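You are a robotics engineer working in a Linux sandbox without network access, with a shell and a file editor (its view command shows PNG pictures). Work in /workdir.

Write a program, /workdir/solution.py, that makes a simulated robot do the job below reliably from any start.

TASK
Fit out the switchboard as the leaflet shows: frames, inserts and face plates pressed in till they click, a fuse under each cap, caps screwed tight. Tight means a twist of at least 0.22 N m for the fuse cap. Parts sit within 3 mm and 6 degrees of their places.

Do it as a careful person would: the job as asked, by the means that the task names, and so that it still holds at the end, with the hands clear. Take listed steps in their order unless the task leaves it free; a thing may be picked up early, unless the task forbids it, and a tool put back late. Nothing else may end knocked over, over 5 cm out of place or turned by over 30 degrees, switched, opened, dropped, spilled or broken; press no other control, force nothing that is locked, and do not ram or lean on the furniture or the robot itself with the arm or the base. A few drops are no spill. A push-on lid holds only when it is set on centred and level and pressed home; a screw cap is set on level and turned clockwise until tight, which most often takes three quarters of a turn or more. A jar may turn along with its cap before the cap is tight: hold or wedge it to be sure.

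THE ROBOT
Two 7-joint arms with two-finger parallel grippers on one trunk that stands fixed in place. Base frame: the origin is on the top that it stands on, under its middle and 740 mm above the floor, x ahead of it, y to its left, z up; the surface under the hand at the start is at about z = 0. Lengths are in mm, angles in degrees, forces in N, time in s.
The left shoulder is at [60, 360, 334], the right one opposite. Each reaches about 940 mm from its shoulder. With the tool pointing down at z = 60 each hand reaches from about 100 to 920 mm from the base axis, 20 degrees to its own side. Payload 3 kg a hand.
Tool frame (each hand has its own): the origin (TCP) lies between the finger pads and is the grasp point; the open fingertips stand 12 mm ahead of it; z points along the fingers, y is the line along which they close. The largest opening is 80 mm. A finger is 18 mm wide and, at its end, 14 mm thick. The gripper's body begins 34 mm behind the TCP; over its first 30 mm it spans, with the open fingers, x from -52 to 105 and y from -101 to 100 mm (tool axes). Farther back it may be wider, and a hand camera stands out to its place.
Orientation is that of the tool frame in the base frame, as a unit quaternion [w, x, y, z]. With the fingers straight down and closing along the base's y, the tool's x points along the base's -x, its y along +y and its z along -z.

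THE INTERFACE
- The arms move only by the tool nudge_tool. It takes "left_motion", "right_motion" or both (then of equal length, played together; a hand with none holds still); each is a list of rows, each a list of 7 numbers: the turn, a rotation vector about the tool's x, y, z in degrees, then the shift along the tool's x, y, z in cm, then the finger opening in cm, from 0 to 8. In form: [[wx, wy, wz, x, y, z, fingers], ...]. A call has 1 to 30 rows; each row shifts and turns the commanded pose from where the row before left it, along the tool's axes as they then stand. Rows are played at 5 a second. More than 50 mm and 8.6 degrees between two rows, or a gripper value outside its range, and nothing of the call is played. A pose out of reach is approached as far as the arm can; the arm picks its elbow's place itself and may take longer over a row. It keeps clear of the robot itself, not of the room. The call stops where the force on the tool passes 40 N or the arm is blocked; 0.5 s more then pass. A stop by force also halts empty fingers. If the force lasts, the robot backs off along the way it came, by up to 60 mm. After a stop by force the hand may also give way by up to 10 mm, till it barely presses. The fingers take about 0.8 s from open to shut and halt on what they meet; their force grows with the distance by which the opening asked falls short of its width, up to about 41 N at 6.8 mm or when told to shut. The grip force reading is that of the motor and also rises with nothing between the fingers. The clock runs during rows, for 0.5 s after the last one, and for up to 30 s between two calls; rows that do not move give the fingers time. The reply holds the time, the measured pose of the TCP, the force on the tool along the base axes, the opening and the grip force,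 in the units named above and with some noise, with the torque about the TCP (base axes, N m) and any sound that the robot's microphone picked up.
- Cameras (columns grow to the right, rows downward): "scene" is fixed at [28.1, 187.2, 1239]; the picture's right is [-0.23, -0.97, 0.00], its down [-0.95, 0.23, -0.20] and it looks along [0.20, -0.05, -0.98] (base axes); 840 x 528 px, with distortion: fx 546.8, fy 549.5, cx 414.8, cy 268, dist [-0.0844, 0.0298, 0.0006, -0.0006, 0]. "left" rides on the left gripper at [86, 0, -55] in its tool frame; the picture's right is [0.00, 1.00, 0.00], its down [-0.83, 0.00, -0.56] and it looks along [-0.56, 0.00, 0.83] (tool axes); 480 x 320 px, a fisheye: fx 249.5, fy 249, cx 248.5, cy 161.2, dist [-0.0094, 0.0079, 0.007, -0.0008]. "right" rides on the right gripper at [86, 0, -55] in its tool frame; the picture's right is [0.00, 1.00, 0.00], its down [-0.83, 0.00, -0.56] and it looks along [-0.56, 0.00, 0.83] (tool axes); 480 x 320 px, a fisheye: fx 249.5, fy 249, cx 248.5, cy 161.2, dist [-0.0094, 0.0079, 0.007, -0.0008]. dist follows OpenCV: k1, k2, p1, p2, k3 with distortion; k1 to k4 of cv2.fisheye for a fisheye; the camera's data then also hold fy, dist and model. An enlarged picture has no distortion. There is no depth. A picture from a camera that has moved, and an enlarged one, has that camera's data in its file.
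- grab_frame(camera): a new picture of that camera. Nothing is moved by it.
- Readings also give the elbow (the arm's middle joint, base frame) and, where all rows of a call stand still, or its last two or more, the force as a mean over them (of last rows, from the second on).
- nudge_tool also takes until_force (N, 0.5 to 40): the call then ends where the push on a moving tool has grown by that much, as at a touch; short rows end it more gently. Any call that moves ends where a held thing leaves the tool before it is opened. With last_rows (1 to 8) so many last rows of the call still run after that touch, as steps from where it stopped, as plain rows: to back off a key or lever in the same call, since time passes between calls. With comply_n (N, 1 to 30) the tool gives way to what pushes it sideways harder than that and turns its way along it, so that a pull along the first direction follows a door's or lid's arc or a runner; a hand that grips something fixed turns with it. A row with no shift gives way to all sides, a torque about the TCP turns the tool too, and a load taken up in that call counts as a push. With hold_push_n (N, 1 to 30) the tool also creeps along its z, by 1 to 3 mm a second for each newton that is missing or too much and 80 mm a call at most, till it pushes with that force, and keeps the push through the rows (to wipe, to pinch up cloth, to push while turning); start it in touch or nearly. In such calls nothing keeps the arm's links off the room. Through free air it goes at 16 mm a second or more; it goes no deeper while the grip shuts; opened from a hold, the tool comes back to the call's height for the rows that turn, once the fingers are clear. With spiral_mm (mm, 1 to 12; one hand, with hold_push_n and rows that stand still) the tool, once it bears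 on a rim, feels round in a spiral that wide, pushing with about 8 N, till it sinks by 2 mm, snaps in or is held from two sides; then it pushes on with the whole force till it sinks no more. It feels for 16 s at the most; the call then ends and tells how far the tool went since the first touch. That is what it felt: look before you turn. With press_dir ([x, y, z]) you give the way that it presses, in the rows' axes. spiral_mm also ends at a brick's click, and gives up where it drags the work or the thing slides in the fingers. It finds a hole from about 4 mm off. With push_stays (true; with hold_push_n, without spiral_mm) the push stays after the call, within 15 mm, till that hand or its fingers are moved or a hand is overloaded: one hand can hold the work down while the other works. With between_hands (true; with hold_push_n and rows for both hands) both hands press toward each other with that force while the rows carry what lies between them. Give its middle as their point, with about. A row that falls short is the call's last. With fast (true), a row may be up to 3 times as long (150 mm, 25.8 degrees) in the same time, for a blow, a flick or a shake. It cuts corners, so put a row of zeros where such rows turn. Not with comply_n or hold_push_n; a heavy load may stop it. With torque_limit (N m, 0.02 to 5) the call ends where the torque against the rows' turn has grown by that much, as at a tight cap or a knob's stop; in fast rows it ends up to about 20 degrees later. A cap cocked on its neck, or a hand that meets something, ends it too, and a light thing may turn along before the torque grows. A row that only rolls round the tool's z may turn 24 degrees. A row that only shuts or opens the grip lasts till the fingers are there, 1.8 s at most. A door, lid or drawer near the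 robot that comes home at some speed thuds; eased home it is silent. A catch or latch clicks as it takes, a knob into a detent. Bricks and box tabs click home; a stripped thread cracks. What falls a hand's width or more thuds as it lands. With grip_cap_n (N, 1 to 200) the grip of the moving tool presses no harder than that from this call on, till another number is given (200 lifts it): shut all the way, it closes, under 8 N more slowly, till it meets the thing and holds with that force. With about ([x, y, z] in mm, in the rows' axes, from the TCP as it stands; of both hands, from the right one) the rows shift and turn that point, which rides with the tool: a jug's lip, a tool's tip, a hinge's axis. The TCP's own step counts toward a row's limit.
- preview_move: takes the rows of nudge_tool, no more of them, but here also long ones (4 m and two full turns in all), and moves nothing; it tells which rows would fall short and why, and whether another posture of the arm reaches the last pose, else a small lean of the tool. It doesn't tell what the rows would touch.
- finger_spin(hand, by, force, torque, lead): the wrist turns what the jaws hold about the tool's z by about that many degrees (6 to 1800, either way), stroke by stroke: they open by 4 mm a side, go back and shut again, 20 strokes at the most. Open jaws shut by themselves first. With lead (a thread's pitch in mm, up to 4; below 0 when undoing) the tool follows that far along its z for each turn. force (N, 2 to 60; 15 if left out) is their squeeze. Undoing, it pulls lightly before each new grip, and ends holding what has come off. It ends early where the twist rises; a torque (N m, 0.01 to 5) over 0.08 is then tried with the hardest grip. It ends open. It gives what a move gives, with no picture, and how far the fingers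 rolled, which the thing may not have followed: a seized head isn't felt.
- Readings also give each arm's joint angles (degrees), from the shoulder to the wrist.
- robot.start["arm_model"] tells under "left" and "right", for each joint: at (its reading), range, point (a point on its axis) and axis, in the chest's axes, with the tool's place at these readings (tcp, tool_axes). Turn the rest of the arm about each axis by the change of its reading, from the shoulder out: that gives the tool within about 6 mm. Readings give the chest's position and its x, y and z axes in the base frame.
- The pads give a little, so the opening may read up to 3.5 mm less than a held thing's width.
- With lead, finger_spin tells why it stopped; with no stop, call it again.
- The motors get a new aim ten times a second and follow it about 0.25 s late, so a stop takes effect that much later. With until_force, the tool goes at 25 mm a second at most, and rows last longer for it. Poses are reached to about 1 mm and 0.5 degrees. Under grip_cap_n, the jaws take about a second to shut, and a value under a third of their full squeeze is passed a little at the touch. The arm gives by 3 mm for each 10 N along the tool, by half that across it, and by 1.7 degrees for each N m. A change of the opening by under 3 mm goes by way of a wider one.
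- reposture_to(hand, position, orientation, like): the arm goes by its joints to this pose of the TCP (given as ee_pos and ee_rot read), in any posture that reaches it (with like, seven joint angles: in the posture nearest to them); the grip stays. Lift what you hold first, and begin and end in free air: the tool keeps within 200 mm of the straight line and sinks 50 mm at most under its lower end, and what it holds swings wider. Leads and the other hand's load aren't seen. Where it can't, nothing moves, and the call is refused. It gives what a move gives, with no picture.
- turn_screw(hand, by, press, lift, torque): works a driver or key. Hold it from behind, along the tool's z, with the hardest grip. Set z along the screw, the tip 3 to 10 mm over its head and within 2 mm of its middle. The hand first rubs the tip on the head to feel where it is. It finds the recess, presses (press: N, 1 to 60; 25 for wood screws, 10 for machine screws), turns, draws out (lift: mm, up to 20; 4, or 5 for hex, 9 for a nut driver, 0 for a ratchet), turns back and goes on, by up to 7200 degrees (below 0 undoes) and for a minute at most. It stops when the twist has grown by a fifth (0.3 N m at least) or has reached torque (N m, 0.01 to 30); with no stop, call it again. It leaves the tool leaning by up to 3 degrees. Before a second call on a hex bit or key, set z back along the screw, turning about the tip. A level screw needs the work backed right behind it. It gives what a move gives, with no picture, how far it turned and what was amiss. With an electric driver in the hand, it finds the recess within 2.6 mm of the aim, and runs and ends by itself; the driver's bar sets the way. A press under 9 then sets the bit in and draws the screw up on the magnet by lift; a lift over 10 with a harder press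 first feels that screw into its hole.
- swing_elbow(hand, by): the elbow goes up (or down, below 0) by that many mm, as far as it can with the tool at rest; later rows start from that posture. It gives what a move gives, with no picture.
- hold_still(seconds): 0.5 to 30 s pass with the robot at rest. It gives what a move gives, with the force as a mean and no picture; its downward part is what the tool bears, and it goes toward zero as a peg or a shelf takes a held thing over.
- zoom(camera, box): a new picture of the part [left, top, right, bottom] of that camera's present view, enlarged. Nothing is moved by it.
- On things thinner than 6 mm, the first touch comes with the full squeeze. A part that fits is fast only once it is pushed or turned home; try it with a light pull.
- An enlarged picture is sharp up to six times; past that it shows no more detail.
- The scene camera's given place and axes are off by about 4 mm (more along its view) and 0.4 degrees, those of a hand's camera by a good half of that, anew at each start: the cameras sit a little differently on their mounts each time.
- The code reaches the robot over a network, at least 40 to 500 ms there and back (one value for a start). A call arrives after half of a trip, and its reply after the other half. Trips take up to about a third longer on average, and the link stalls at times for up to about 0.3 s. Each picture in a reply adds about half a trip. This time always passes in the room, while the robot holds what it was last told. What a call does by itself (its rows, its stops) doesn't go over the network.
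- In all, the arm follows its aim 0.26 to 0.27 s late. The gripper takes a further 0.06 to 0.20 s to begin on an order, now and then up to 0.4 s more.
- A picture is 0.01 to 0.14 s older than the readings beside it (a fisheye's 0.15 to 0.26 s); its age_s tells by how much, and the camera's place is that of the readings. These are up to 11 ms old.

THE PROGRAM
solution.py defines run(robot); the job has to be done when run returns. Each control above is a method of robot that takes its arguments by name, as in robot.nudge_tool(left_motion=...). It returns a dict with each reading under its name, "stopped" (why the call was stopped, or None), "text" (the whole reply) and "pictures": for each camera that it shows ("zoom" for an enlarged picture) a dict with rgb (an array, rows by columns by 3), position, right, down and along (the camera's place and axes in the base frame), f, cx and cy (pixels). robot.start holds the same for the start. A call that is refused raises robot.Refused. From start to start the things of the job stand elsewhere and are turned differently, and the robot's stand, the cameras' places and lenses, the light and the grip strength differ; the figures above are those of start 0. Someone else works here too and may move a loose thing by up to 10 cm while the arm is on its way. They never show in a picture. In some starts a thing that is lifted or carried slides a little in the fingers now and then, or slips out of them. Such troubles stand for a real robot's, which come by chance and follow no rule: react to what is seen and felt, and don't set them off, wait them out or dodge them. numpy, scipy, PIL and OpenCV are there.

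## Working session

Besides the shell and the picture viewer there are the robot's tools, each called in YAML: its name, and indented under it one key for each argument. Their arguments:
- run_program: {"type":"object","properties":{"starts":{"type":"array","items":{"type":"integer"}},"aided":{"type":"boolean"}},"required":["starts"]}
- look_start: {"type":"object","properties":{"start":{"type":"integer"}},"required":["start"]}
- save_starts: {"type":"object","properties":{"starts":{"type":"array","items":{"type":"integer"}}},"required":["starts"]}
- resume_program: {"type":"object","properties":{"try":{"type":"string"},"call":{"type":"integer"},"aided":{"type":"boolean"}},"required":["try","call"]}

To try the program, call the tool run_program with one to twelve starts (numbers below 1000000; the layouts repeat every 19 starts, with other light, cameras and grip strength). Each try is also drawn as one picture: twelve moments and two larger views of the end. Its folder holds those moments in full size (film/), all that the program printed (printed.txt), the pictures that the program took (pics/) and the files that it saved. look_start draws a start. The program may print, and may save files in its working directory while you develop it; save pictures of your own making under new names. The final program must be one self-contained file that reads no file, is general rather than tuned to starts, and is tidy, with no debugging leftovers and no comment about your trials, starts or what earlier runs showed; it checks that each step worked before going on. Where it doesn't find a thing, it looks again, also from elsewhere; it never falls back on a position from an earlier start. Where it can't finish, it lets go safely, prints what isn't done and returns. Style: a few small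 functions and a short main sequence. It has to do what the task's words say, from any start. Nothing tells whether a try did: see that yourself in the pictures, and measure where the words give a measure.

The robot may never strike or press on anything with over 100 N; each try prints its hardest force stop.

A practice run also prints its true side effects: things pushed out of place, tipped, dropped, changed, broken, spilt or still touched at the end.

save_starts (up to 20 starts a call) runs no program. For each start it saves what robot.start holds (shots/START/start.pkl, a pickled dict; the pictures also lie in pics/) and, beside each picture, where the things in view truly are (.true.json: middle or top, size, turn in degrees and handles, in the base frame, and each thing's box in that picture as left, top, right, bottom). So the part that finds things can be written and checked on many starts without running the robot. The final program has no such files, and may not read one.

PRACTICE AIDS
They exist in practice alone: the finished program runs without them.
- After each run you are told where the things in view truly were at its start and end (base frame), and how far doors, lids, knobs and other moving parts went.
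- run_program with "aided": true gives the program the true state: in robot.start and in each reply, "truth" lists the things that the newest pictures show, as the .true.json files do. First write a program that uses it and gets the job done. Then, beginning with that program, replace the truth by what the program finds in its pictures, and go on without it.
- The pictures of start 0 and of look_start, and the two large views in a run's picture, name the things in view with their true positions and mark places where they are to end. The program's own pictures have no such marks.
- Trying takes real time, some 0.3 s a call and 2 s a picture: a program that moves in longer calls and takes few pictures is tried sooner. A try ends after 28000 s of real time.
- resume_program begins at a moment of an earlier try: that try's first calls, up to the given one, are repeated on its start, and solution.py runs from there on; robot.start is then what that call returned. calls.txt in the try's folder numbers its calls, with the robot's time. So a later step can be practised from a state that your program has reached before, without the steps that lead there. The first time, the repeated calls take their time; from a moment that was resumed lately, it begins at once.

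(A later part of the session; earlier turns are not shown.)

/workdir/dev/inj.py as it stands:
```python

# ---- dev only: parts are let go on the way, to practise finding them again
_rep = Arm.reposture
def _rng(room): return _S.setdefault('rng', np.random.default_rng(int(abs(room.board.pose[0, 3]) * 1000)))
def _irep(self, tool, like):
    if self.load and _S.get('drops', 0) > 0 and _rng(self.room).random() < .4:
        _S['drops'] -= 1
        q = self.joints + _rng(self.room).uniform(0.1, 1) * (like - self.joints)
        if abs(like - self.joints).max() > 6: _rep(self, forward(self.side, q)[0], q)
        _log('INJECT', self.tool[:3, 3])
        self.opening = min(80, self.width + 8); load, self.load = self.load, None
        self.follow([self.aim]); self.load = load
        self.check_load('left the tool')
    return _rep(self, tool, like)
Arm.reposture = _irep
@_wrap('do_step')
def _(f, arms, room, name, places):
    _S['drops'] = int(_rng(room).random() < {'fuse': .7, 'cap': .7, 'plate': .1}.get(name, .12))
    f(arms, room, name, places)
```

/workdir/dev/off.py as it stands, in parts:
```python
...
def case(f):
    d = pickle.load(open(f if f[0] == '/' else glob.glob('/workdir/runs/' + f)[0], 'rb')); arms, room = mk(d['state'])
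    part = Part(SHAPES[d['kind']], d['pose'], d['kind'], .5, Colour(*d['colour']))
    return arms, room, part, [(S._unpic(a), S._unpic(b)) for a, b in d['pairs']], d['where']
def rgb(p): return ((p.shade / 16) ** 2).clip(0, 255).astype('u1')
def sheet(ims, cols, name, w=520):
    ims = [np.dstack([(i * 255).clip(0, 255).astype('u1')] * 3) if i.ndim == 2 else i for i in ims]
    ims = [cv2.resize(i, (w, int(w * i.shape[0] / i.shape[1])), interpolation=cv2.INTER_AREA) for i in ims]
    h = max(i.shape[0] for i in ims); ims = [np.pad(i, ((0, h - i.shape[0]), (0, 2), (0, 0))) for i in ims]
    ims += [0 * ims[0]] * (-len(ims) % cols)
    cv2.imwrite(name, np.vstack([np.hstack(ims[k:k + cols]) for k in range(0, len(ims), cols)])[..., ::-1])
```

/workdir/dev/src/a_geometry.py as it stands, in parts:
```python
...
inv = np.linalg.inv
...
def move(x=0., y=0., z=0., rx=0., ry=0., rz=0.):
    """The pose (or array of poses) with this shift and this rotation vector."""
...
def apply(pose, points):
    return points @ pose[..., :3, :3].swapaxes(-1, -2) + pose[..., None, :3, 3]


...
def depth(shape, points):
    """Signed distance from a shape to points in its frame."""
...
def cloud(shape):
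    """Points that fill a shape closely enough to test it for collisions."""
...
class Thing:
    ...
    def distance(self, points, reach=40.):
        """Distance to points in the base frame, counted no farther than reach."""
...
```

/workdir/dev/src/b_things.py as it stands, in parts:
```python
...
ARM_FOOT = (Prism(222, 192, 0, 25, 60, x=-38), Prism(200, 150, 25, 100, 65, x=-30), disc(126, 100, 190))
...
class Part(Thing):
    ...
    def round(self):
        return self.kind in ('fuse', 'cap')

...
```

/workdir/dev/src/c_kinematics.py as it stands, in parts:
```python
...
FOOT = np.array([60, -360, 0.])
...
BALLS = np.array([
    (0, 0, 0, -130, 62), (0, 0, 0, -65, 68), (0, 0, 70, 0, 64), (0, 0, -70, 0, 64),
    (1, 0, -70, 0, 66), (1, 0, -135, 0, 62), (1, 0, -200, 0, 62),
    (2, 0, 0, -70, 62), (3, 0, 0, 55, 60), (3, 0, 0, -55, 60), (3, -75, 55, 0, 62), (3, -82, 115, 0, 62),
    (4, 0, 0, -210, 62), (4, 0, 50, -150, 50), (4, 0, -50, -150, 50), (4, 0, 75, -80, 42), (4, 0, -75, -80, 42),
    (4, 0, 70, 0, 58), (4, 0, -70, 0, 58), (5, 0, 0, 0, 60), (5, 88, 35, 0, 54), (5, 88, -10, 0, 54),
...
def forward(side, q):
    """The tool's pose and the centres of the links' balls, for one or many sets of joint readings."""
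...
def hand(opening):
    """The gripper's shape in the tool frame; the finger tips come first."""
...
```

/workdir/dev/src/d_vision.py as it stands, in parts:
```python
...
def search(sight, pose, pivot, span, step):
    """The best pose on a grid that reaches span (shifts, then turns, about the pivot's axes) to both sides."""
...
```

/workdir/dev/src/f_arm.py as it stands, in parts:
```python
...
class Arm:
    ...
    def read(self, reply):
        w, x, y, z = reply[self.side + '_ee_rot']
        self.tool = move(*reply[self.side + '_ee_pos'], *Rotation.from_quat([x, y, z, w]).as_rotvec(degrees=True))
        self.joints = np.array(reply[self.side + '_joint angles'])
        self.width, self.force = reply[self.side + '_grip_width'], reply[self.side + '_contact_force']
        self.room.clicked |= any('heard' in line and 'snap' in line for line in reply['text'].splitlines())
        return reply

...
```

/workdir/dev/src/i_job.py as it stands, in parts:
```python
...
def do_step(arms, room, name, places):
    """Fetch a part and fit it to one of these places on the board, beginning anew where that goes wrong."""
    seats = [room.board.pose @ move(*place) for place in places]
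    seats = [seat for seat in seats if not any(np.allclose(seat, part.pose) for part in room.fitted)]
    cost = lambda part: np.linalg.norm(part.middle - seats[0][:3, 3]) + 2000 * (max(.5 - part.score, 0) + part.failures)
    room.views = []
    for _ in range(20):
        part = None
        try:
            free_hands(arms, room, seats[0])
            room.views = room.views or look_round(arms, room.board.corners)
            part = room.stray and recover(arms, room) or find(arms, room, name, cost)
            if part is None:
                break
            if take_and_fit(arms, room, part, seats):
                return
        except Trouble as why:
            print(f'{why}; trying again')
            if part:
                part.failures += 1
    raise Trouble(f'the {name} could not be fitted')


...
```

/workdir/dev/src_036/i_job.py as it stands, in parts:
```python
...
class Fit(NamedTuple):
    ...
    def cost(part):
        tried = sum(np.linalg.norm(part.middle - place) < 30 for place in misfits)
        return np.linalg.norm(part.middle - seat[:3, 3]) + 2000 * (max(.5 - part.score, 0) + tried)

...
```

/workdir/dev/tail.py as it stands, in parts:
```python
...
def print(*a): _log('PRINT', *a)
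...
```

```bash
cd /workdir; for s in 63 68 70 71; do echo "== $s"; grep -E "PRINT|INJECT|set down.*UNSURE|locate|Error" runs/041_start$s/log.txt | grep -v "slipped\|not fit" | sed -E 's/ +/ /g; s/; trying again//; s/array//; s/\.0//g; s/^\[ ?([0-9]+) [0-9. ]+\]/\1/; s/cpu [0-9]+//' | cut -c1-110 | head -42; done
```

```text
== 63
260 INJECT [340.4 328.4 88.7]
278 locate 339 328 (([339., 329., 52.]), 'tilt 1')  [('black mo', [340, 328, 51], 0), ('socket i', [364, 328, 
448 INJECT [344.1 155.7 115.9]
467 locate 226 125 None  []
477 locate 317 157 (([317., 154., 67.]), 'tilt 85')  [('green mo', [340, 156, 51], 0), ('blank in', [318, 154,
575 INJECT [298.6 151.8 111.9]
597 locate 303 156 (([301., 155., 68.]), 'tilt 1')  [('green mo', [340, 156, 51], 0), ('bell pus', [340, 156, 
805 PRINT the plate does not go in
954 INJECT [428.1 123.1 101.5]
976 locate 430 145 (([430., 146., 6.]), 'tilt 87')  [('cartridg', [431, 146, 6], 90)]
1089 INJECT [367. 5.1 101.6]
1116 locate 367 -75 (([367., -75., 16.]), 'tilt 90')  []
1134 set down [366.8 -73.2 0. -0. -0. 135. ] UNSURE
1151 locate 365 -75 (([366., -74., 13.]), 'tilt 178')  []
1167 set down [ 280. -112.7 16.8 -61.5 80.2 80.2] UNSURE
1184 locate 277 -113 (([ 278., -112., 16.]), 'tilt 89')  []
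1266 INJECT [286.4 -29.9 105.3]
1285 locate 285 -32 (([285., -33., 12.]), 'tilt 180')  []
1302 set down [ 339.9 -70.1 30. -166.3 -68.9 0. ] UNSURE
1319 locate 337 -72 (([338., -71., 13.]), 'tilt 179')  []
1335 set down [ 309.9 -100. 30. 173.9 46.6 0. ] UNSURE
1350 locate 309 -101 (([ 309., -100., 13.]), 'tilt 179')  []
1367 set down [ 250.1 -130.1 30. -142.8 -109.6 0. ] UNSURE
1383 locate 249 -131 (([ 249., -130., 13.]), 'tilt 180')  []
1399 set down [ 198.9 -138.9 16.8 -71.6 -54.9 11.8] UNSURE
1418 locate 198 -138 (([ 198., -137., 18.]), 'tilt 90')  []
== 68
83 set down [190. -20. 0. -0. -0. -90.] UNSURE
102 locate 192 -19 (([191., -19., 6.]), 'tilt 1')  [('black mo', [190, -18, 7], 0)]
139 PRINT the grey frame is not where it was seen
155 INJECT [195.4 -20.2 69.9]
175 locate 197 -21 (([196., -20., 6.]), 'tilt 1')  [('grey mou', [196, -19, 7], 0)]
251 INJECT [366. 327.2 101.8]
273 locate 354 330 (([355., 328., 67.]), 'tilt 1')  [('black mo', [340, 328, 51], 0), ('socket i', [353, 329, 
510 INJECT [365.3 155.5 118.3]
531 locate 375 150 (([366., 151., 62.]), 'tilt 26')  [('green mo', [340, 156, 51], 0), ('blank in', [365, 152,
824 INJECT [159.6 170.2 85. ]
836 locate 160 167 (([161., 167., 5.]), 'tilt 1')  [('face pla', [161, 167, 5], 0)]
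879 INJECT [379. 63. 115.]
900 locate 339 48 (([339., 48., 18.]), 'tilt 90')  [('cartridg', [338, 49, 18], 90)]
908 PRINT something is in the way of the right hand
928 locate 338 48 (([339., 48., 18.]), 'tilt 89')  [('cartridg', [338, 49, 18], 90)]
928 PRINT the fuse cannot be reached
945 locate 338 53 (([339., 48., 18.]), 'tilt 89')  [('cartridg', [338, 49, 18], 90)]
1023 INJECT [282. -54.4 82.9]
1042 locate 310 -47 (([311., -45., 5.]), 'tilt 89')  [('cartridg', [310, -45, 6], 90)]
1127 INJECT [380.3 63.2 73.7]
1146 locate 379 53 (([378., 57., 54.]), 'tilt 156')  [('cartridg', [378, 63, 42], 0)]
1162 set down [340. -93.9 16.8 -61.5 -80.2 -80.2] UNSURE
1179 locate 339 -86 (([339., -86., 16.]), 'tilt 89')  []
== 70
183 INJECT [ 160. -150.1 79. ]
195 locate 162 -110 (([ 158., -111., 11.]), 'tilt 85')  [('socket i', [158, -109, 11], 83)]
214 set down [160. -61.6 0. 0. -0. -90. ] UNSURE
229 locate 156 -84 (([157., -82., 12.]), 'tilt 86')  [('socket i', [157, -81, 11], 83)]
248 set down [188.8 -91.2 0. -0. 0. 45. ] UNSURE
268 locate 180 -101 (([182., -99., 12.]), 'tilt 85')  [('socket i', [182, -98, 11], 83)]
286 set down [ 187.4 -62.6 0. 0. 0. -135. ] UNSURE
302 locate 186 -64 (([187., -65., 12.]), 'tilt 1')  [('socket i', [186, -63, 13], 0)]
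444 INJECT [ 369.8 -503.3 71.6]
464 locate 370 -545 (([ 369., -545., 12.]), 'tilt 179')  [('pilot la', [370, -544, 13], 180)]
482 set down [ 490. -645.1 11.6 69.3 69.3 -69.3] UNSURE
503 locate 491 -653 (([ 492., -652., 11.]), 'tilt 85')  [('pilot la', [492, -652, 11], 83)]
563 INJECT [ 479.2 -290.6 98. ]
583 locate 441 -243 (([ 441., -244., 13.]), 'tilt 0')  [('switch i', [441, -243, 13], 0)]
740 locate 245 90 (([246., 90., 12.]), 'tilt 81')  [('blank in', [246, 91, 11], 83)]
756 set down [ 201.1 11.1 11.6 100.8 41.8 -100.8] UNSURE
777 locate 194 3 (([195., 3., 11.]), 'tilt 86')  [('blank in', [195, 5, 11], 83)]
796 set down [190. 63.4 0. 0. 0. 90. ] UNSURE
812 locate 189 57 (([190., 61., 12.]), 'tilt 3')  [('blank in', [190, 62, 13], 0)]
937 locate 439 119 (([439., 121., 11.]), 'tilt 6')  []
1014 INJECT [ 240.8 -364.9 64.6]
1032 locate 236 -341 (([ 237., -340., 6.]), 'tilt 89')  [('cartridg', [237, -338, 6], 90)]
1038 PRINT the right arm fell short of a pose
1053 locate 237 -336 (([ 237., -339., 6.]), 'tilt 89')  [('cartridg', [237, -338, 6], 90)]
1059 PRINT the right arm fell short of a pose
1074 locate 237 -337 (([ 237., -339., 6.]), 'tilt 88')  [('cartridg', [237, -338, 6], 90)]
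1080 PRINT the right arm fell short of a pose
1094 locate 237 -341 (([ 237., -339., 6.]), 'tilt 87')  [('cartridg', [237, -338, 6], 90)]
1162 PRINT no clear way for the right arm
1177 INJECT [ 178.5 -163.9 68.3]
1190 locate 163 -171 (([ 168., -169., 6.]), 'tilt 90')  [('cartridg', [167, -167, 6], 90)]
1349 INJECT [ 453.4 -298.2 64.5]
1375 locate 427 -312 (([ 426., -313., 17.]), 'tilt 90')  []
1398 set down [516.8 123.2 0. -0. 0. 180. ] UNSURE
1416 locate 516 120 (([516., 122., 13.]), 'tilt 179')  []
1434 set down [562.5 210. 16.8 -58.1 -75.7 58.1] UNSURE
1453 locate 559 207 (([560., 207., 16.]), 'tilt 89')  []
1471 set down [581.5 270. 0. -0. 0. -75. ] UNSURE
1490 locate 590 267 (([590., 268., 13.]), 'tilt 179')  []
1506 set down [580. 330.1 30. 173.9 -46.6 0. ] UNSURE
1523 locate 580 329 (([581., 329., 13.]), 'tilt 179')  []
1540 set down [580. 389.9 30. 142.8 109.6 -0. ] UNSURE
== 71
447 INJECT [365.2 155.1 118.8]
465 locate 368 158 (([364., 155., 60.]), 'tilt 23')  [('green mo', [340, 156, 51], 0), ('blank in', [364, 156,
765 PRINT the plate does not go in
886 INJECT [253.2 26.2 100.8]
959 INJECT [302.4 62.8 101.9]
976 locate 285 106 (([286., 108., 18.]), 'tilt 94')  [('cartridg', [286, 110, 18], 90)]
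982 PRINT something is in the way of the left hand
998 locate 286 106 (([286., 108., 18.]), 'tilt 85')  [('cartridg', [286, 110, 18], 90)]
1024 PRINT the fuse is not where it was seen
1089 INJECT [378.6 62.8 114.2]
1111 locate 383 68 (([378., 64., 53.]), 'tilt 179')  [('cartridg', [378, 63, 42], 0)]
1128 set down [171.1 155. 15.7 -69.3 -69.3 69.3] UNSURE
1141 locate 172 151 (([174., 152., 17.]), 'tilt 89')  []
1162 set down [190. 119.1 0. 0. -0. -75. ] UNSURE
1182 locate 190 115 (([190., 115., 13.]), 'tilt 179')  []
1202 set down [160. 107.7 16.8 52.4 90.7 -90.7] UNSURE
1218 locate 160 107 (([160., 107., 17.]), 'tilt 90')  []
1238 set down [188.9 96.1 0. -0. -0. -60. ] UNSURE
1258 locate 164 112 (([166., 112., 17.]), 'tilt 92')  []
1275 set down [ 546.8 -178.2 0. 0. -0. -45. ] UNSURE
1298 locate 545 -182 (([ 545., -183., 15.]), 'tilt 178')  []
1316 set down [ 549.9 -235.1 30. 90. 155.9 0. ] UNSURE
1337 locate 551 -235 (([ 551., -235., 14.]), 'tilt 178')  []
1355 set down [ 580. -294.9 30. -68.9 166.3 -0. ] UNSURE
1378 locate 581 -296 (([ 580., -296., 14.]), 'tilt 179')  []
1394 set down [ 592.7 -355. 16.8 58.1 -75.7 -58.1] UNSURE
1417 locate 594 -357 (([ 593., -356., 17.]), 'tilt 90')  []
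```

```bash
cd /workdir; cat > /tmp/t13.py <<'E'
from off import *
ims = []
for f in ('041_start63/locate1116.pkl', '041_start63/locate1151.pkl', '041_start71/locate1141.pkl', '041_start71/locate1111.pkl'):
    arms, room, part, pairs, (x, y, r) = case(f)
    for p, _ in pairs: ims.append(rgb(p))
sheet(ims, 3, '/tmp/s.png', 420)
E
dev/py /tmp/t13.py
```

```text
(no output)
```

View /tmp/s.png

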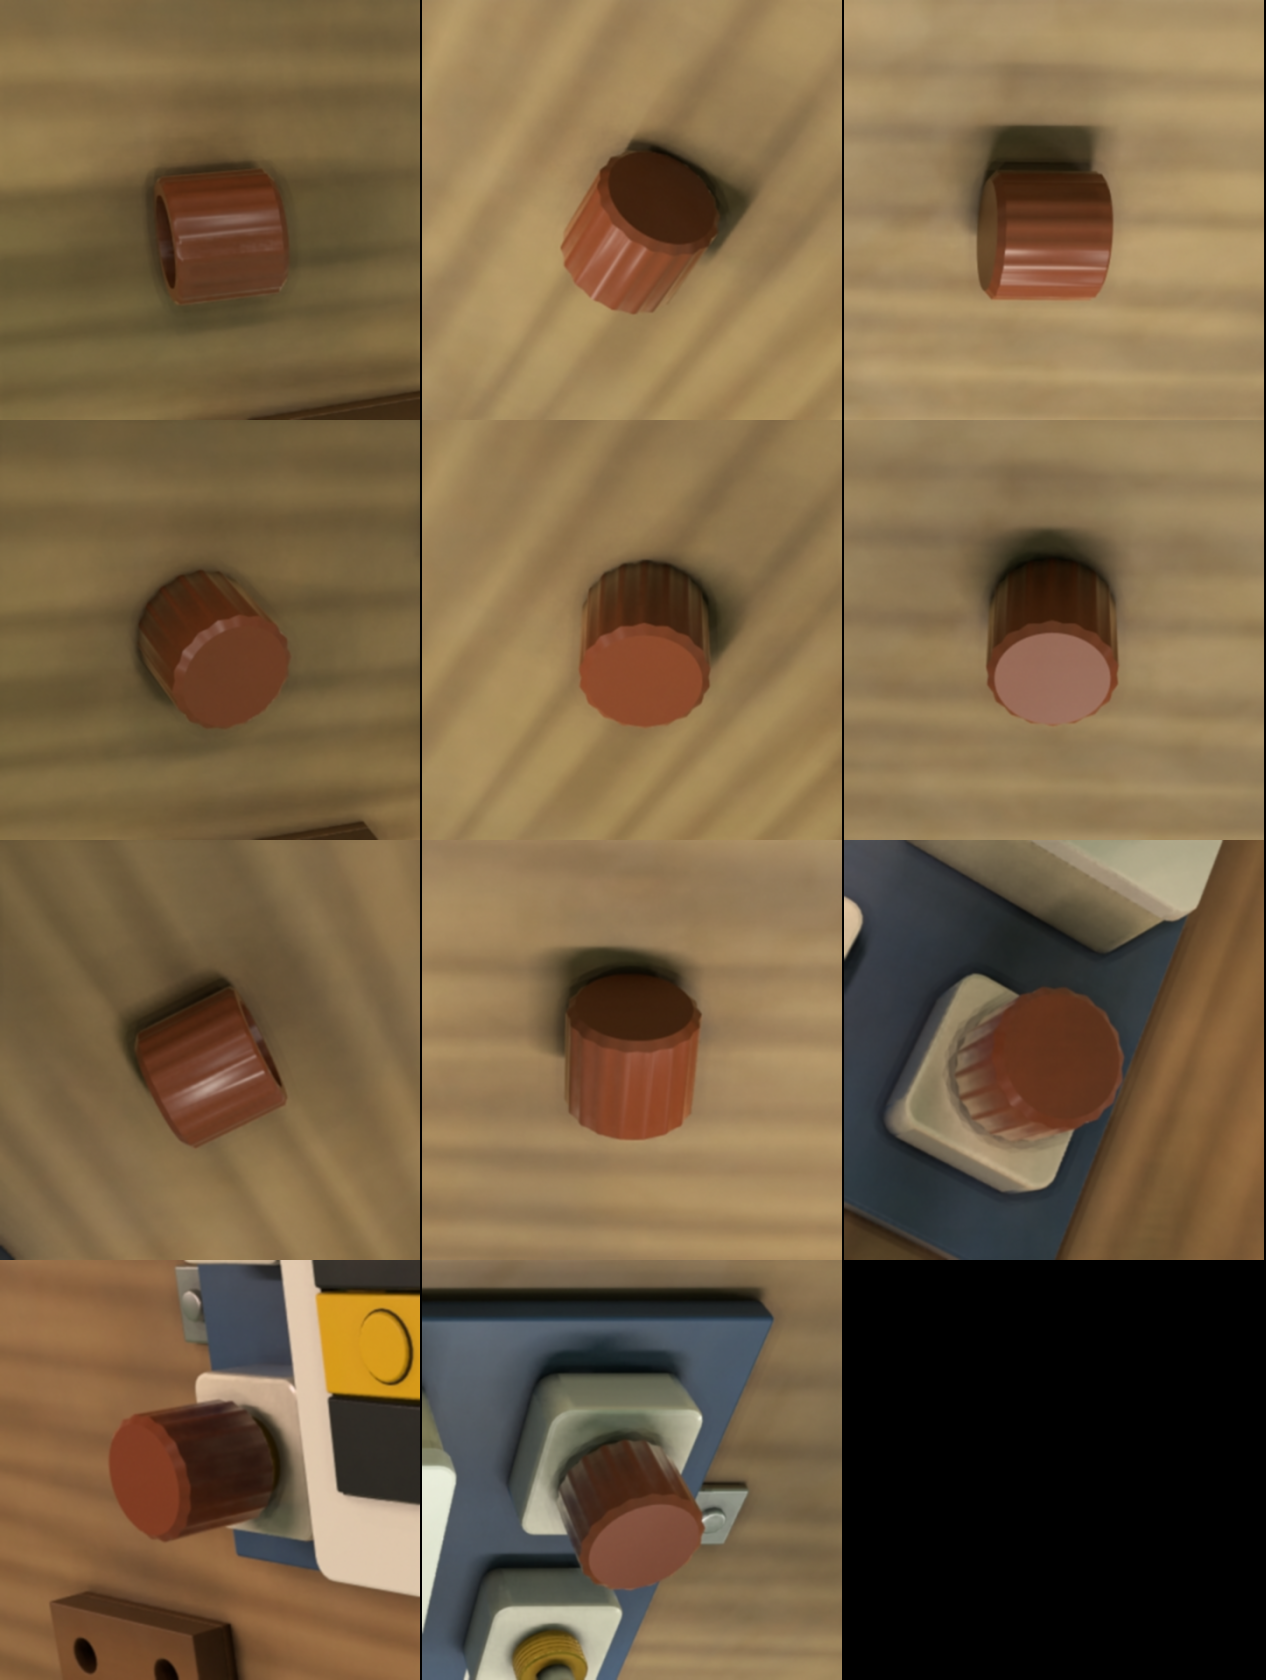

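```bash
cd /workdir; cat > /tmp/t14.py <<'E'
from off import *
import re
def feats(q):
    tool, balls = forward('right', q); r = BALLS[:, 4]
    w = cdist(balls[13:], balls[:7]) - r[13:, None] - r[:7]; i = np.unravel_index(w.argmin(), w.shape)
    g = depth(hand(80), apply(inv(tool), balls[:13])) - r[:13]
    foot = Thing(ARM_FOOT, move(*FOOT))
    fb = foot.distance(balls[13:], 150.) - r[13:]; fh = foot.distance(apply(tool, cloud(hand(80))), 150.).min()
    col = Thing(hand(80), tool).distance(FOOT + np.outer((0, 60, 120, 180, 240, 300), (0, 0, 1)), 300.)
    return f'wrist {w.min():.0f} ({i[0] + 13},{i[1]}) grip {g.min():.0f} ({g.argmin()}) footballs {fb.min():.0f} foothand {fh:.0f} col {col.round()}', min(w.min(), g.min(), fb.min(), fh)
ok = []
for f in sorted(glob.glob('/workdir/runs/0[34][016789]_start*/log.txt')):
    L = open(f).read().split('\n')
    for k, l in enumerate(L):
        if "robot's body" in l:
            m = [re.search(r'REFUSED.*array\(\[(.*?)\]\)\] \[(.*?)\]', x) for x in L[k - 1:k]]
            if m[0]: q = np.array(m[0][2].split(), float); print('BAD', f[14:25], q.round(), feats(q)[0])
        m = re.search(r'grasp \w+ cost.*hover \S+ \[(.*?)\]', l)
        if m and 'measure' in L[k + 1] and 'until' in L[k + 2]: q = np.array(m[1].split(), float); ok.append((feats(q)[1], q, feats(q)[0]))
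for v, q, s in sorted(ok, key=lambda o: o[0])[:22]: print('ok ', q, s)
E
dev/py /tmp/t14.py | sed -E 's/ +/ /g; s/\. / /g' | cut -c1-190
```

```text
BAD 036_start42 [ 75 28 4 123 -4 29 60.] wrist 219 (13,6) grip 238 (12) footballs 90 foothand 150 col [300 300 300 300 300 300.]
BAD 036_start42 [ 76 28 4 123 -4 29 60.] wrist 218 (13,6) grip 238 (12) footballs 90 foothand 150 col [300 300 300 300 300 300.]
BAD 036_start42 [ 75 28 4 123 -4 29 60.] wrist 219 (13,6) grip 238 (12) footballs 90 foothand 150 col [300 300 300 300 300 300.]
BAD 036_start42 [ 75 28 4 123 -4 29 60.] wrist 219 (13,6) grip 238 (12) footballs 90 foothand 150 col [300 300 300 300 300 300.]
BAD 036_start42 [ 75 28 4 123 -4 29 60.] wrist 219 (13,6) grip 238 (12) footballs 90 foothand 150 col [300 300 300 300 300 300.]
BAD 036_start42 [ 76 28 3 123 -3 29 58.] wrist 219 (13,6) grip 238 (12) footballs 90 foothand 150 col [300 300 300 300 300 300.]
BAD 036_start42 [ 75 28 4 123 -4 29 60.] wrist 219 (13,6) grip 238 (12) footballs 90 foothand 150 col [300 300 300 300 300 300.]
BAD 036_start42 [ 76 28 4 123 -4 29 60.] wrist 218 (13,6) grip 238 (12) footballs 90 foothand 150 col [300 300 300 300 300 300.]
BAD 036_start42 [ 76 28 4 123 -4 29 60.] wrist 218 (13,6) grip 238 (12) footballs 90 foothand 150 col [300 300 300 300 300 300.]
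BAD 036_start42 [ 76 28 4 123 -4 29 60.] wrist 218 (13,6) grip 238 (12) footballs 90 foothand 150 col [300 300 300 300 300 300.]
BAD 036_start42 [ 75 28 4 123 -4 29 60.] wrist 219 (13,6) grip 238 (12) footballs 90 foothand 150 col [300 300 300 300 300 300.]
BAD 036_start42 [ 75 28 4 123 -4 29 60.] wrist 219 (13,6) grip 238 (12) footballs 90 foothand 150 col [300 300 300 300 300 300.]
BAD 036_start42 [ 75 28 4 123 -4 29 60.] wrist 219 (13,6) grip 238 (12) footballs 90 foothand 150 col [300 300 300 300 300 300.]
BAD 036_start42 [ 75 28 4 123 -4 29 60.] wrist 219 (13,6) grip 238 (12) footballs 90 foothand 150 col [300 300 300 300 300 300.]
BAD 036_start47 [ 61 35 15 110 -14 37 49.] wrist 234 (13,6) grip 236 (12) footballs 90 foothand 150 col [300 300 300 300 300 300.]
BAD 036_start47 [ 61 35 15 109 -14 37 49.] wrist 234 (13,6) grip 236 (12) footballs 90 foothand 150 col [300 300 300 300 300 300.]
BAD 036_start47 [ 61 35 15 109 -14 37 49.] wrist 234 (13,6) grip 236 (12) footballs 90 foothand 150 col [300 300 300 300 300 300.]
BAD 036_start47 [ 61 35 15 109 -14 37 49.] wrist 234 (13,6) grip 236 (12) footballs 90 foothand 150 col [300 300 300 300 300 300.]
BAD 036_start47 [ 61 36 15 109 -14 37 49.] wrist 234 (13,6) grip 236 (12) footballs 90 foothand 150 col [300 300 300 300 300 300.]
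BAD 036_start47 [ 61 35 15 109 -14 37 49.] wrist 234 (13,6) grip 236 (12) footballs 90 foothand 150 col [300 300 300 300 300 300.]
BAD 036_start47 [ 61 35 15 109 -14 37 49.] wrist 234 (13,6) grip 236 (12) footballs 90 foothand 150 col [300 300 300 300 300 300.]
BAD 036_start47 [ 61 36 15 109 -14 37 49.] wrist 234 (13,6) grip 236 (12) footballs 90 foothand 150 col [300 300 300 300 300 300.]
BAD 036_start47 [ 61 35 15 109 -14 37 49.] wrist 234 (13,6) grip 236 (12) footballs 90 foothand 150 col [300 300 300 300 300 300.]
BAD 036_start47 [ 61 35 15 109 -14 37 49.] wrist 234 (13,6) grip 236 (12) footballs 90 foothand 150 col [300 300 300 300 300 300.]
BAD 036_start47 [ 61 35 15 109 -14 37 49.] wrist 234 (13,6) grip 236 (12) footballs 90 foothand 150 col [300 300 300 300 300 300.]
BAD 036_start47 [ 61 35 15 109 -14 37 49.] wrist 234 (13,6) grip 236 (12) footballs 90 foothand 150 col [300 300 300 300 300 300.]
BAD 036_start47 [ 63 35 12 109 -12 37 48.] wrist 235 (13,6) grip 237 (12) footballs 90 foothand 150 col [300 300 300 300 300 300.]
BAD 036_start47 [ 61 35 15 109 -14 37 49.] wrist 234 (13,6) grip 236 (12) footballs 90 foothand 150 col [300 300 300 300 300 300.]
BAD 036_start51 [ 43 55 40 87 -41 53 22.] wrist 250 (13,6) grip 219 (12) footballs 90 foothand 150 col [300 300 300 300 300 300.]
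BAD 036_start51 [ 43 55 40 88 -41 52 22.] wrist 250 (13,6) grip 219 (12) footballs 90 foothand 150 col [300 300 300 300 300 300.]
BAD 036_start51 [ 43 55 40 88 -41 52 22.] wrist 250 (13,6) grip 219 (12) footballs 90 foothand 150 col [300 300 300 300 300 300.]
BAD 036_start51 [ 43 55 40 87 -41 53 22.] wrist 250 (13,6) grip 219 (12) footballs 90 foothand 150 col [300 300 300 300 300 300.]
BAD 036_start51 [ 43 56 40 87 -42 53 22.] wrist 250 (13,6) grip 219 (12) footballs 90 foothand 150 col [300 300 300 300 300 300.]
BAD 036_start51 [ 43 55 40 87 -41 53 22.] wrist 250 (13,6) grip 219 (12) footballs 90 foothand 150 col [300 300 300 300 300 300.]
BAD 036_start51 [ 43 56 40 87 -42 53 22.] wrist 250 (13,6) grip 219 (12) footballs 90 foothand 150 col [300 300 300 300 300 300.]
BAD 036_start51 [ 43 56 40 87 -42 53 22.] wrist 250 (13,6) grip 219 (12) footballs 90 foothand 150 col [300 300 300 300 300 300.]
BAD 036_start51 [ 43 55 40 88 -41 52 22.] wrist 250 (13,6) grip 219 (12) footballs 90 foothand 150 col [300 300 300 300 300 300.]
BAD 036_start51 [ 43 55 40 88 -41 52 22.] wrist 250 (13,6) grip 219 (12) footballs 90 foothand 150 col [300 300 300 300 300 300.]
BAD 036_start51 [ 43 56 40 87 -42 53 22.] wrist 250 (13,6) grip 219 (12) footballs 90 foothand 150 col [300 300 300 300 300 300.]
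BAD 036_start51 [ 43 55 40 88 -41 52 22.] wrist 250 (13,6) grip 219 (12) footballs 90 foothand 150 col [300 300 300 300 300 300.]
BAD 036_start51 [ 43 56 40 87 -42 53 22.] wrist 250 (13,6) grip 219 (12) footballs 90 foothand 150 col [300 300 300 300 300 300.]
BAD 036_start51 [ 43 55 40 88 -41 52 22.] wrist 250 (13,6) grip 219 (12) footballs 90 foothand 150 col [300 300 300 300 300 300.]
BAD 041_start69 [-11 36 66 163 127 -28 -90.] wrist 27 (16,2) grip 26 (0) footballs 67 foothand 13 col [118 104 77 83 105 149.]
BAD 041_start69 [ 65 10 -30 169 -139 -10 -23.] wrist 32 (15,3) grip 42 (0) footballs 38 foothand 15 col [120 94 91 98 122 166.]
BAD 041_start69 [-14 40 65 162 126 -30 -92.] wrist 32 (16,2) grip 27 (0) footballs 71 foothand 13 col [116 104 77 84 106 151.]
BAD 041_start69 [ 50 9 -19 170 -139 -8 -28.] wrist 38 (24,0) grip 43 (0) footballs 36 foothand 12 col [119 93 88 96 124 168.]
BAD 041_start69 [-10 35 63 161 134 -30 -98.] wrist 47 (16,2) grip 26 (0) footballs 72 foothand 13 col [121 109 79 82 102 143.]
BAD 041_start69 [-12 36 65 162 132 -29 -96.] wrist 39 (16,2) grip 25 (0) footballs 71 foothand 12 col [121 108 78 81 101 143.]
BAD 041_start69 [ 55 9 -22 170 -139 -8 -26.] wrist 36 (15,3) grip 43 (0) footballs 36 foothand 13 col [120 94 88 96 123 168.]
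BAD 041_start69 [-11 41 63 161 126 -30 -92.] wrist 37 (16,2) grip 30 (0) footballs 72 foothand 15 col [115 103 78 86 110 154.]
BAD 041_start69 [ 56 9 -24 170 -138 -9 -28.] wrist 33 (15,3) grip 43 (0) footballs 36 foothand 13 col [120 94 89 97 123 168.]
BAD 041_start69 [ -8 37 63 162 126 -27 -89.] wrist 31 (16,2) grip 31 (0) footballs 69 foothand 15 col [116 102 79 87 111 156.]
BAD 041_start69 [ 76 11 -37 168 -140 -11 -18.] wrist 31 (15,3) grip 42 (0) footballs 39 foothand 16 col [122 96 92 98 122 165.]
BAD 041_start69 [ -15 33 67 161 139 -29 -103.] wrist 48 (16,2) grip 22 (0) footballs 70 foothand 13 col [126 110 82 80 95 134.]
BAD 041_start69 [ 72 11 -35 169 -140 -10 -20.] wrist 32 (15,3) grip 42 (0) footballs 39 foothand 16 col [121 95 92 98 122 166.]
BAD 041_start69 [ -8 38 63 162 126 -28 -89.] wrist 32 (16,2) grip 31 (0) footballs 70 foothand 16 col [117 103 79 87 111 155.]
BAD 041_start69 [ 76 11 -37 168 -141 -10 -17.] wrist 32 (15,3) grip 41 (0) footballs 38 foothand 16 col [122 96 92 97 121 165.]
BAD 041_start69 [-11 41 63 161 126 -30 -92.] wrist 38 (16,2) grip 31 (0) footballs 73 foothand 15 col [115 104 79 87 110 154.]
BAD 041_start69 [ 63 9 -28 170 -140 -9 -23.] wrist 32 (15,3) grip 42 (0) footballs 36 foothand 13 col [121 95 89 97 123 166.]
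BAD 041_start69 [-11 36 64 161 133 -30 -97.] wrist 43 (16,2) grip 26 (0) footballs 71 foothand 13 col [121 109 79 82 102 143.]
BAD 041_start70 [ 23 18 25 163 128 -28 2.] wrist 49 (23,0) grip 32 (0) footballs 48 foothand 13 col [136 97 81 90 107 147.]
BAD 041_start70 [ 80 42 -19 149 155 -30 -190.] wrist 77 (24,0) grip 63 (0) footballs 59 foothand 5 col [105 80 87 113 147 188.]
BAD 041_start70 [ 43 21 13 164 126 -29 14.] wrist 47 (23,0) grip 31 (0) footballs 45 foothand 4 col [126 88 76 87 109 152.]
ok [ 31 8 -29 170 52 5 -20.] wrist 21 (16,3) grip 124 (0) footballs 73 foothand 106 col [203 181 177 180 200 234.]
ok [-59 8 -10 170 37 47 -0.] wrist 56 (16,3) grip 68 (0) footballs 83 foothand 23 col [121 110 111 123 146 177.]
ok [ 9 10 -17 170 81 3 15.] wrist 26 (18,1) grip 94 (0) footballs 48 foothand 72 col [164 147 146 150 172 210.]
ok [ 8 10 -13 170 78 2 -24.] wrist 27 (18,1) grip 108 (0) footballs 48 foothand 84 col [179 158 156 162 187 226.]
ok [ 11 10 -16 170 78 3 -24.] wrist 27 (18,1) grip 108 (0) footballs 48 foothand 84 col [179 158 156 162 187 226.]
ok [ 19 13 -74 170 22 39 -18.] wrist 28 (16,3) grip 77 (0) footballs 90 foothand 64 col [190 153 129 131 156 187.]
ok [ 30 10 -11 170 73 2 -100.] wrist 29 (18,1) grip 124 (0) footballs 50 foothand 105 col [191 177 177 180 199 233.]
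ok [ -1 10 -12 170 73 2 -110.] wrist 29 (18,1) grip 114 (0) footballs 50 foothand 94 col [182 167 166 169 190 225.]
ok [ -3 10 -11 170 72 2 -110.] wrist 30 (18,1) grip 114 (0) footballs 50 foothand 94 col [182 167 166 170 190 226.]
ok [-34 10 11 170 110 -2 38.] wrist 31 (18,1) grip 66 (0) footballs 51 foothand 41 col [136 115 115 119 147 190.]
ok [-53 9 -21 169 19 48 -4.] wrist 69 (16,3) grip 48 (0) footballs 90 foothand 32 col [129 123 104 101 130 171.]
ok [-47 8 8 170 -20 47 1.] wrist 77 (15,2) grip 46 (0) footballs 90 foothand 33 col [121 114 102 99 128 168.]
ok [ 48 9 5 170 -63 1 19.] wrist 36 (17,1) grip 119 (0) footballs 57 foothand 93 col [192 172 169 174 197 234.]
ok [-77 1 -0 170 12 54 2.] wrist 86 (14,4) grip 41 (0) footballs 90 foothand 38 col [143 124 120 101 116 154.]
ok [ 17 9 3 170 -59 1 -101.] wrist 39 (17,1) grip 153 (0) footballs 60 foothand 136 col [222 209 208 210 226 256.]
ok [ 44 24 -77 158 -123 -28 -24.] wrist 48 (15,3) grip 111 (3) footballs 90 foothand 106 col [217 189 178 178 183 206.]
ok [-46 6 -18 170 -2 41 -4.] wrist 94 (16,3) grip 63 (0) footballs 90 foothand 48 col [161 142 115 116 145 181.]
ok [-94 2 -8 169 -21 53 -5.] wrist 82 (13,4) grip 59 (0) footballs 90 foothand 49 col [144 126 134 119 133 167.]
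ok [-25 6 -7 169 7 42 -0.] wrist 94 (14,4) grip 68 (0) footballs 90 foothand 54 col [167 147 121 121 149 185.]
ok [-62 6 -14 169 15 42 -0.] wrist 82 (16,3) grip 68 (0) footballs 90 foothand 54 col [162 147 121 121 149 184.]
ok [-62 6 -14 169 15 42 -0.] wrist 82 (16,3) grip 68 (0) footballs 90 foothand 54 col [162 147 121 121 149 184.]
ok [-90 -1 20 169 7 49 -0.] wrist 94 (14,4) grip 65 (0) footballs 90 foothand 61 col [181 167 136 124 139 173.]
```

```bash
cd /workdir; ls; wc -l dev/src/*.py dev/tail.py dev/inj.py; cat dev/build; cat dev/src/a_*.py dev/src/b_*.py
```

```text
dev
pics
resume.pkl
runs
shots
solution.py
start0
  160 dev/src/a_geometry.py
   82 dev/src/b_things.py
   80 dev/src/c_kinematics.py
  210 dev/src/d_vision.py
  218 dev/src/e_room.py
  225 dev/src/f_arm.py
  169 dev/src/g_looking.py
  268 dev/src/h_handling.py
  212 dev/src/i_job.py
  145 dev/tail.py
   19 dev/inj.py
 1788 total
#!/bin/bash
cd /workdir; cat dev/src/[a-i]_*.py > solution.py; [ "$1" = final ] || cat dev/tail.py >> solution.py; python -m pyflakes solution.py 2>/dev/null; python -c "import solution" && wc -l solution.py
"""Fits out the switchboard in the leaflet's order: frames, inserts, face plates, fuses, caps.

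Every thing is a union of rounded prisms. The same shapes serve to find it in the hand cameras'
pictures, to measure how it sits in the fingers, and to keep the arms clear of it.
Lengths are in mm, angles in degrees, poses are 4 x 4 matrices in the base frame.
"""
from contextlib import suppress
from dataclasses import dataclass, field, replace
from functools import lru_cache
from itertools import product
from typing import NamedTuple

import cv2
import numpy as np
from scipy.ndimage import gaussian_filter, map_coordinates
from scipy.optimize import least_squares
from scipy.sparse.csgraph import shortest_path
from scipy.spatial.distance import cdist
from scipy.spatial.transform import Rotation

inv = np.linalg.inv
random = np.random.default_rng(0)


class Trouble(Exception):
    """A step did not work out."""


class Misfit(Trouble):
    """A part goes into a seat, but is not the one that holds there."""


# ---------------------------------------------------------------- poses and shapes

def move(x=0., y=0., z=0., rx=0., ry=0., rz=0.):
    """The pose (or array of poses) with this shift and this rotation vector."""
    v = np.stack(np.broadcast_arrays(x, y, z, rx, ry, rz), -1)
    pose = np.tile(np.eye(4), (*v.shape[:-1], 1, 1))
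    pose[..., :3, :3] = Rotation.from_rotvec(v[..., 3:], degrees=True).as_matrix()
    pose[..., :3, 3] = v[..., :3]
    return pose


def unmove(pose):
    return np.r_[pose[:3, 3], Rotation.from_matrix(pose[:3, :3]).as_rotvec(degrees=True)]


def apply(pose, points):
    return points @ pose[..., :3, :3].swapaxes(-1, -2) + pose[..., None, :3, 3]


def unit(v):
    return v / np.linalg.norm(v, axis=-1, keepdims=True)


def dot(a, b):
    return (a * b).sum(-1)


class Prism(NamedTuple):
    """An upright prism with rounded corners. A shape is a tuple of them, added or cut out from above in turn."""
    length: float
    width: float
    bottom: float
    top: float
    radius: float = 0.
    x: float = 0.
    y: float = 0.
    hole: bool = False
    painted: bool = False


def disc(diameter, bottom, top, **place):
    return Prism(diameter, diameter, bottom, top, diameter / 2, **place)


def depth(shape, points):
    """Signed distance from a shape to points in its frame."""
    total = np.full(points.shape[:-1], np.inf)
    for p in shape:
        a = abs(points[..., 0] - p.x) - p.length / 2 + p.radius
        b = abs(points[..., 1] - p.y) - p.width / 2 + p.radius
        side = np.hypot(a.clip(0), b.clip(0)) + np.maximum(a, b).clip(None, 0) - p.radius
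        end = np.maximum(p.bottom - points[..., 2], -np.inf if p.hole else points[..., 2] - p.top)
        d = np.hypot(side.clip(0), end.clip(0)) + np.maximum(side, end).clip(None, 0)
        total = np.maximum(total, -d) if p.hole else np.minimum(total, d)
    return total


@lru_cache(None)
def outline(p, z, step=4.):
    """Points round a prism at height z, and the normals that point out of the material there."""
    rows = []
    a, b = p.length / 2 - p.radius, p.width / 2 - p.radius
    for s in (1, -1):
        rows += [(t, s * b, 0, s) for t in np.linspace(-a, a, int(2 * a / step) + 2)[1:-1]]
        rows += [(s * a, t, s, 0) for t in np.linspace(-b, b, int(2 * b / step) + 2)[1:-1]]
    n = 4 * int(np.sqrt(p.radius) * 6 / step + 1)
    for t in (np.arange(n) + .5) * 2 * np.pi / n:
        rows.append((np.sign(np.cos(t)) * a, np.sign(np.sin(t)) * b, np.cos(t), np.sin(t)))
    x, y, nx, ny = np.array(rows).T
    normals = np.stack([nx, ny, 0 * nx], 1)
    return np.stack([x + p.x, y + p.y, 0 * x + z], 1) + p.radius * normals, -normals if p.hole else normals


def ring(x, y, radius, z=0):
    return apply(move(x, y, z), outline(disc(2 * radius, 0, 0), 0, 10)[0])


@lru_cache(None)
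def cloud(shape):
    """Points that fill a shape closely enough to test it for collisions."""
    points = []
    for p in solids(shape):
        spread = lambda middle, size, step: middle + np.linspace(-.5, .5, int(size / step) + 2) * size
        grid = np.array(list(product(spread(p.x, p.length, 14), spread(p.y, p.width, 14),
                                     spread((p.top + p.bottom) / 2, p.top - p.bottom, 30))))
        points += [grid[depth([p], grid) < .01], outline(p, p.bottom, 14)[0], outline(p, p.top, 14)[0]]
    points = np.unique(np.vstack(points).round(1), axis=0)
    return points[depth(shape, points) < .2]


def solids(shape):
    return tuple(p for p in shape if not p.hole)


@dataclass(eq=False)
class Thing:
    shape: tuple
    pose: np.ndarray = field(default_factory=move)

    @property
    def corners(self):
        return apply(self.pose, bounds(self.shape))

    @property
    def middle(self):
        return self.corners.mean(0)

    @property
    def points(self):
        return apply(self.pose, cloud(self.shape))

    def distance(self, points, reach=40.):
        """Distance to points in the base frame, counted no farther than reach."""
        corners = self.corners
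        near = ((points > corners.min(0) - reach) & (points < corners.max(0) + reach)).all(-1)
        found = np.full(near.shape, reach)
        if near.any():
            found[near] = depth(self.shape, apply(inv(self.pose), points[near])).clip(None, reach)
        return found


@lru_cache(None)
def bounds(shape):
    low = np.min([(p.x - p.length / 2, p.y - p.width / 2, p.bottom) for p in solids(shape)], 0)
    high = np.max([(p.x + p.length / 2, p.y + p.width / 2, p.top) for p in solids(shape)], 0)
    return np.array(list(product(*zip(low, high))))


# ---------------------------------------------------------------- the things of the job

BOXES = (86, 0, -86)
SLOTS = (24.5, 0, -24.5)
HOLDERS = ((38, -178.1), (-38, -178.1))
BOARD = (Prism(155.6, 352.5, 0, 12, 3, y=-45.7),
         *(p for y in BOXES for p in (
             Prism(116, 72, 12, 52.1, 8, y=y), Prism(110, 65.6, 15, 52.1, 5, y=y, hole=True),
             *(Prism(14, 13, 12, 52.1, 2, x, y) for x in (48.5, -48.5)),
             *(disc(5.7, 40, 52.1, x=x, y=y, hole=True) for x in (48, -48)))),
         *(p for x, y in HOLDERS for p in (
             Prism(44, 44, 12, 34, 4, x, y), disc(23, 34, 46, x=x, y=y), disc(12.6, 24, 46, x=x, y=y, hole=True))),
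         *(Prism(22, 22, 0, 3, y=y) for y in (141.3, -232.7)))
LEAFLET = tuple(Prism(200 - 11 * k, 425, 0, 20 * k + 20, x=5.5 * k) for k in range(14))
MAST = (disc(112, 0, 70, x=-6), Prism(205, 58, 55, 104, 8, x=-25), Prism(80, 60, 104, 800, 30, x=-22),
        Prism(220, 220, 800, 1000, 30, x=-100))
ARM_FOOT = (Prism(222, 192, 0, 25, 60, x=-38), Prism(200, 150, 25, 100, 65, x=-30), disc(126, 100, 190))
WALL = (Prism(200, 4000, 0, 2000, x=100),)

SHAPES = {
    'frame': (Prism(108, 56, 8, 11, 6), Prism(78, 56, 0, 8), *(Prism(78, 4, 11, 14, y=y) for y in (26, -26)),
              *(Prism(20.7, 40.7, -1, 11, x=x, hole=True) for x in SLOTS)),
    'insert': (Prism(23.3, 45, 16, 25, 1.5), Prism(19.6, 39.6, 0, 16)),
    'plate': (Prism(120, 74, 0, 9, 7), Prism(73.2, 46, -1, 9, hole=True)),
    'fuse': (disc(12, 0, 35.6), disc(12, 15, 21, painted=True)),
    'cap': (disc(34, 0, 28), disc(30, 0, 30)),
    'stand': (Prism(84, 36, 0, 20, 2), *(disc(13, 4, 20, x=x, hole=True) for x in (22, -22)))}


class Rest(NamedTuple):
    """A way in which a part can rest on the table: its pose over the footprint that pictures then show."""
    kind: str
    footprint: tuple
    pose: np.ndarray = move()


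RESTS = (Rest('frame', SHAPES['frame'][:1] + SHAPES['frame'][4:]), Rest('plate', SHAPES['plate']),
         Rest('insert', SHAPES['insert'][:1]), Rest('cap', (disc(34, 8, 30),)), Rest('fuse', (disc(12, 14, 28),)),
         Rest('fuse', (Prism(32, 12, 4, 8),), move(-18, 0, 6, ry=90)), Rest('stand', (Prism(84, 36, 14, 20),)))


class Colour(NamedTuple):
    """A part's top beside the table's, then how dark a socket's holes and (if close enough) a switch's groove are."""
    strength: float = 0.
    hue: float = 0.
    light: float = np.inf
    holes: float = 0.
    groove: float = None

    def merge(self, other):
        """Of two looks at a part, the darker one has less glare."""
        darker = min(self, other, key=lambda colour: colour.light)
        return darker._replace(groove=self.groove if other.groove is None else other.groove)


@dataclass(eq=False)
class Part(Thing):
    kind: str = ''
    score: float = 0.
    colour: Colour = Colour()
    failures: int = 0

    @property
    def name(self):
        strength, hue, light, holes, groove = self.colour
        if self.kind == 'frame':
            return 'green frame' if hue < -.28 else 'grey frame' if light > 0 else 'black frame'
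        if self.kind == 'insert':
            grooved = light > -.3 if groove is None else groove > .22
            return ('pilot lamp' if hue > .3 else 'bell push' if strength > -.12 else 'socket' if holes > .2
                    else 'switch' if grooved else 'blank')
        return self.kind

    @property
    def round(self):
        return self.kind in ('fuse', 'cap')

    @property
    def upright(self):
        return self.pose[2, 2] > .9
```

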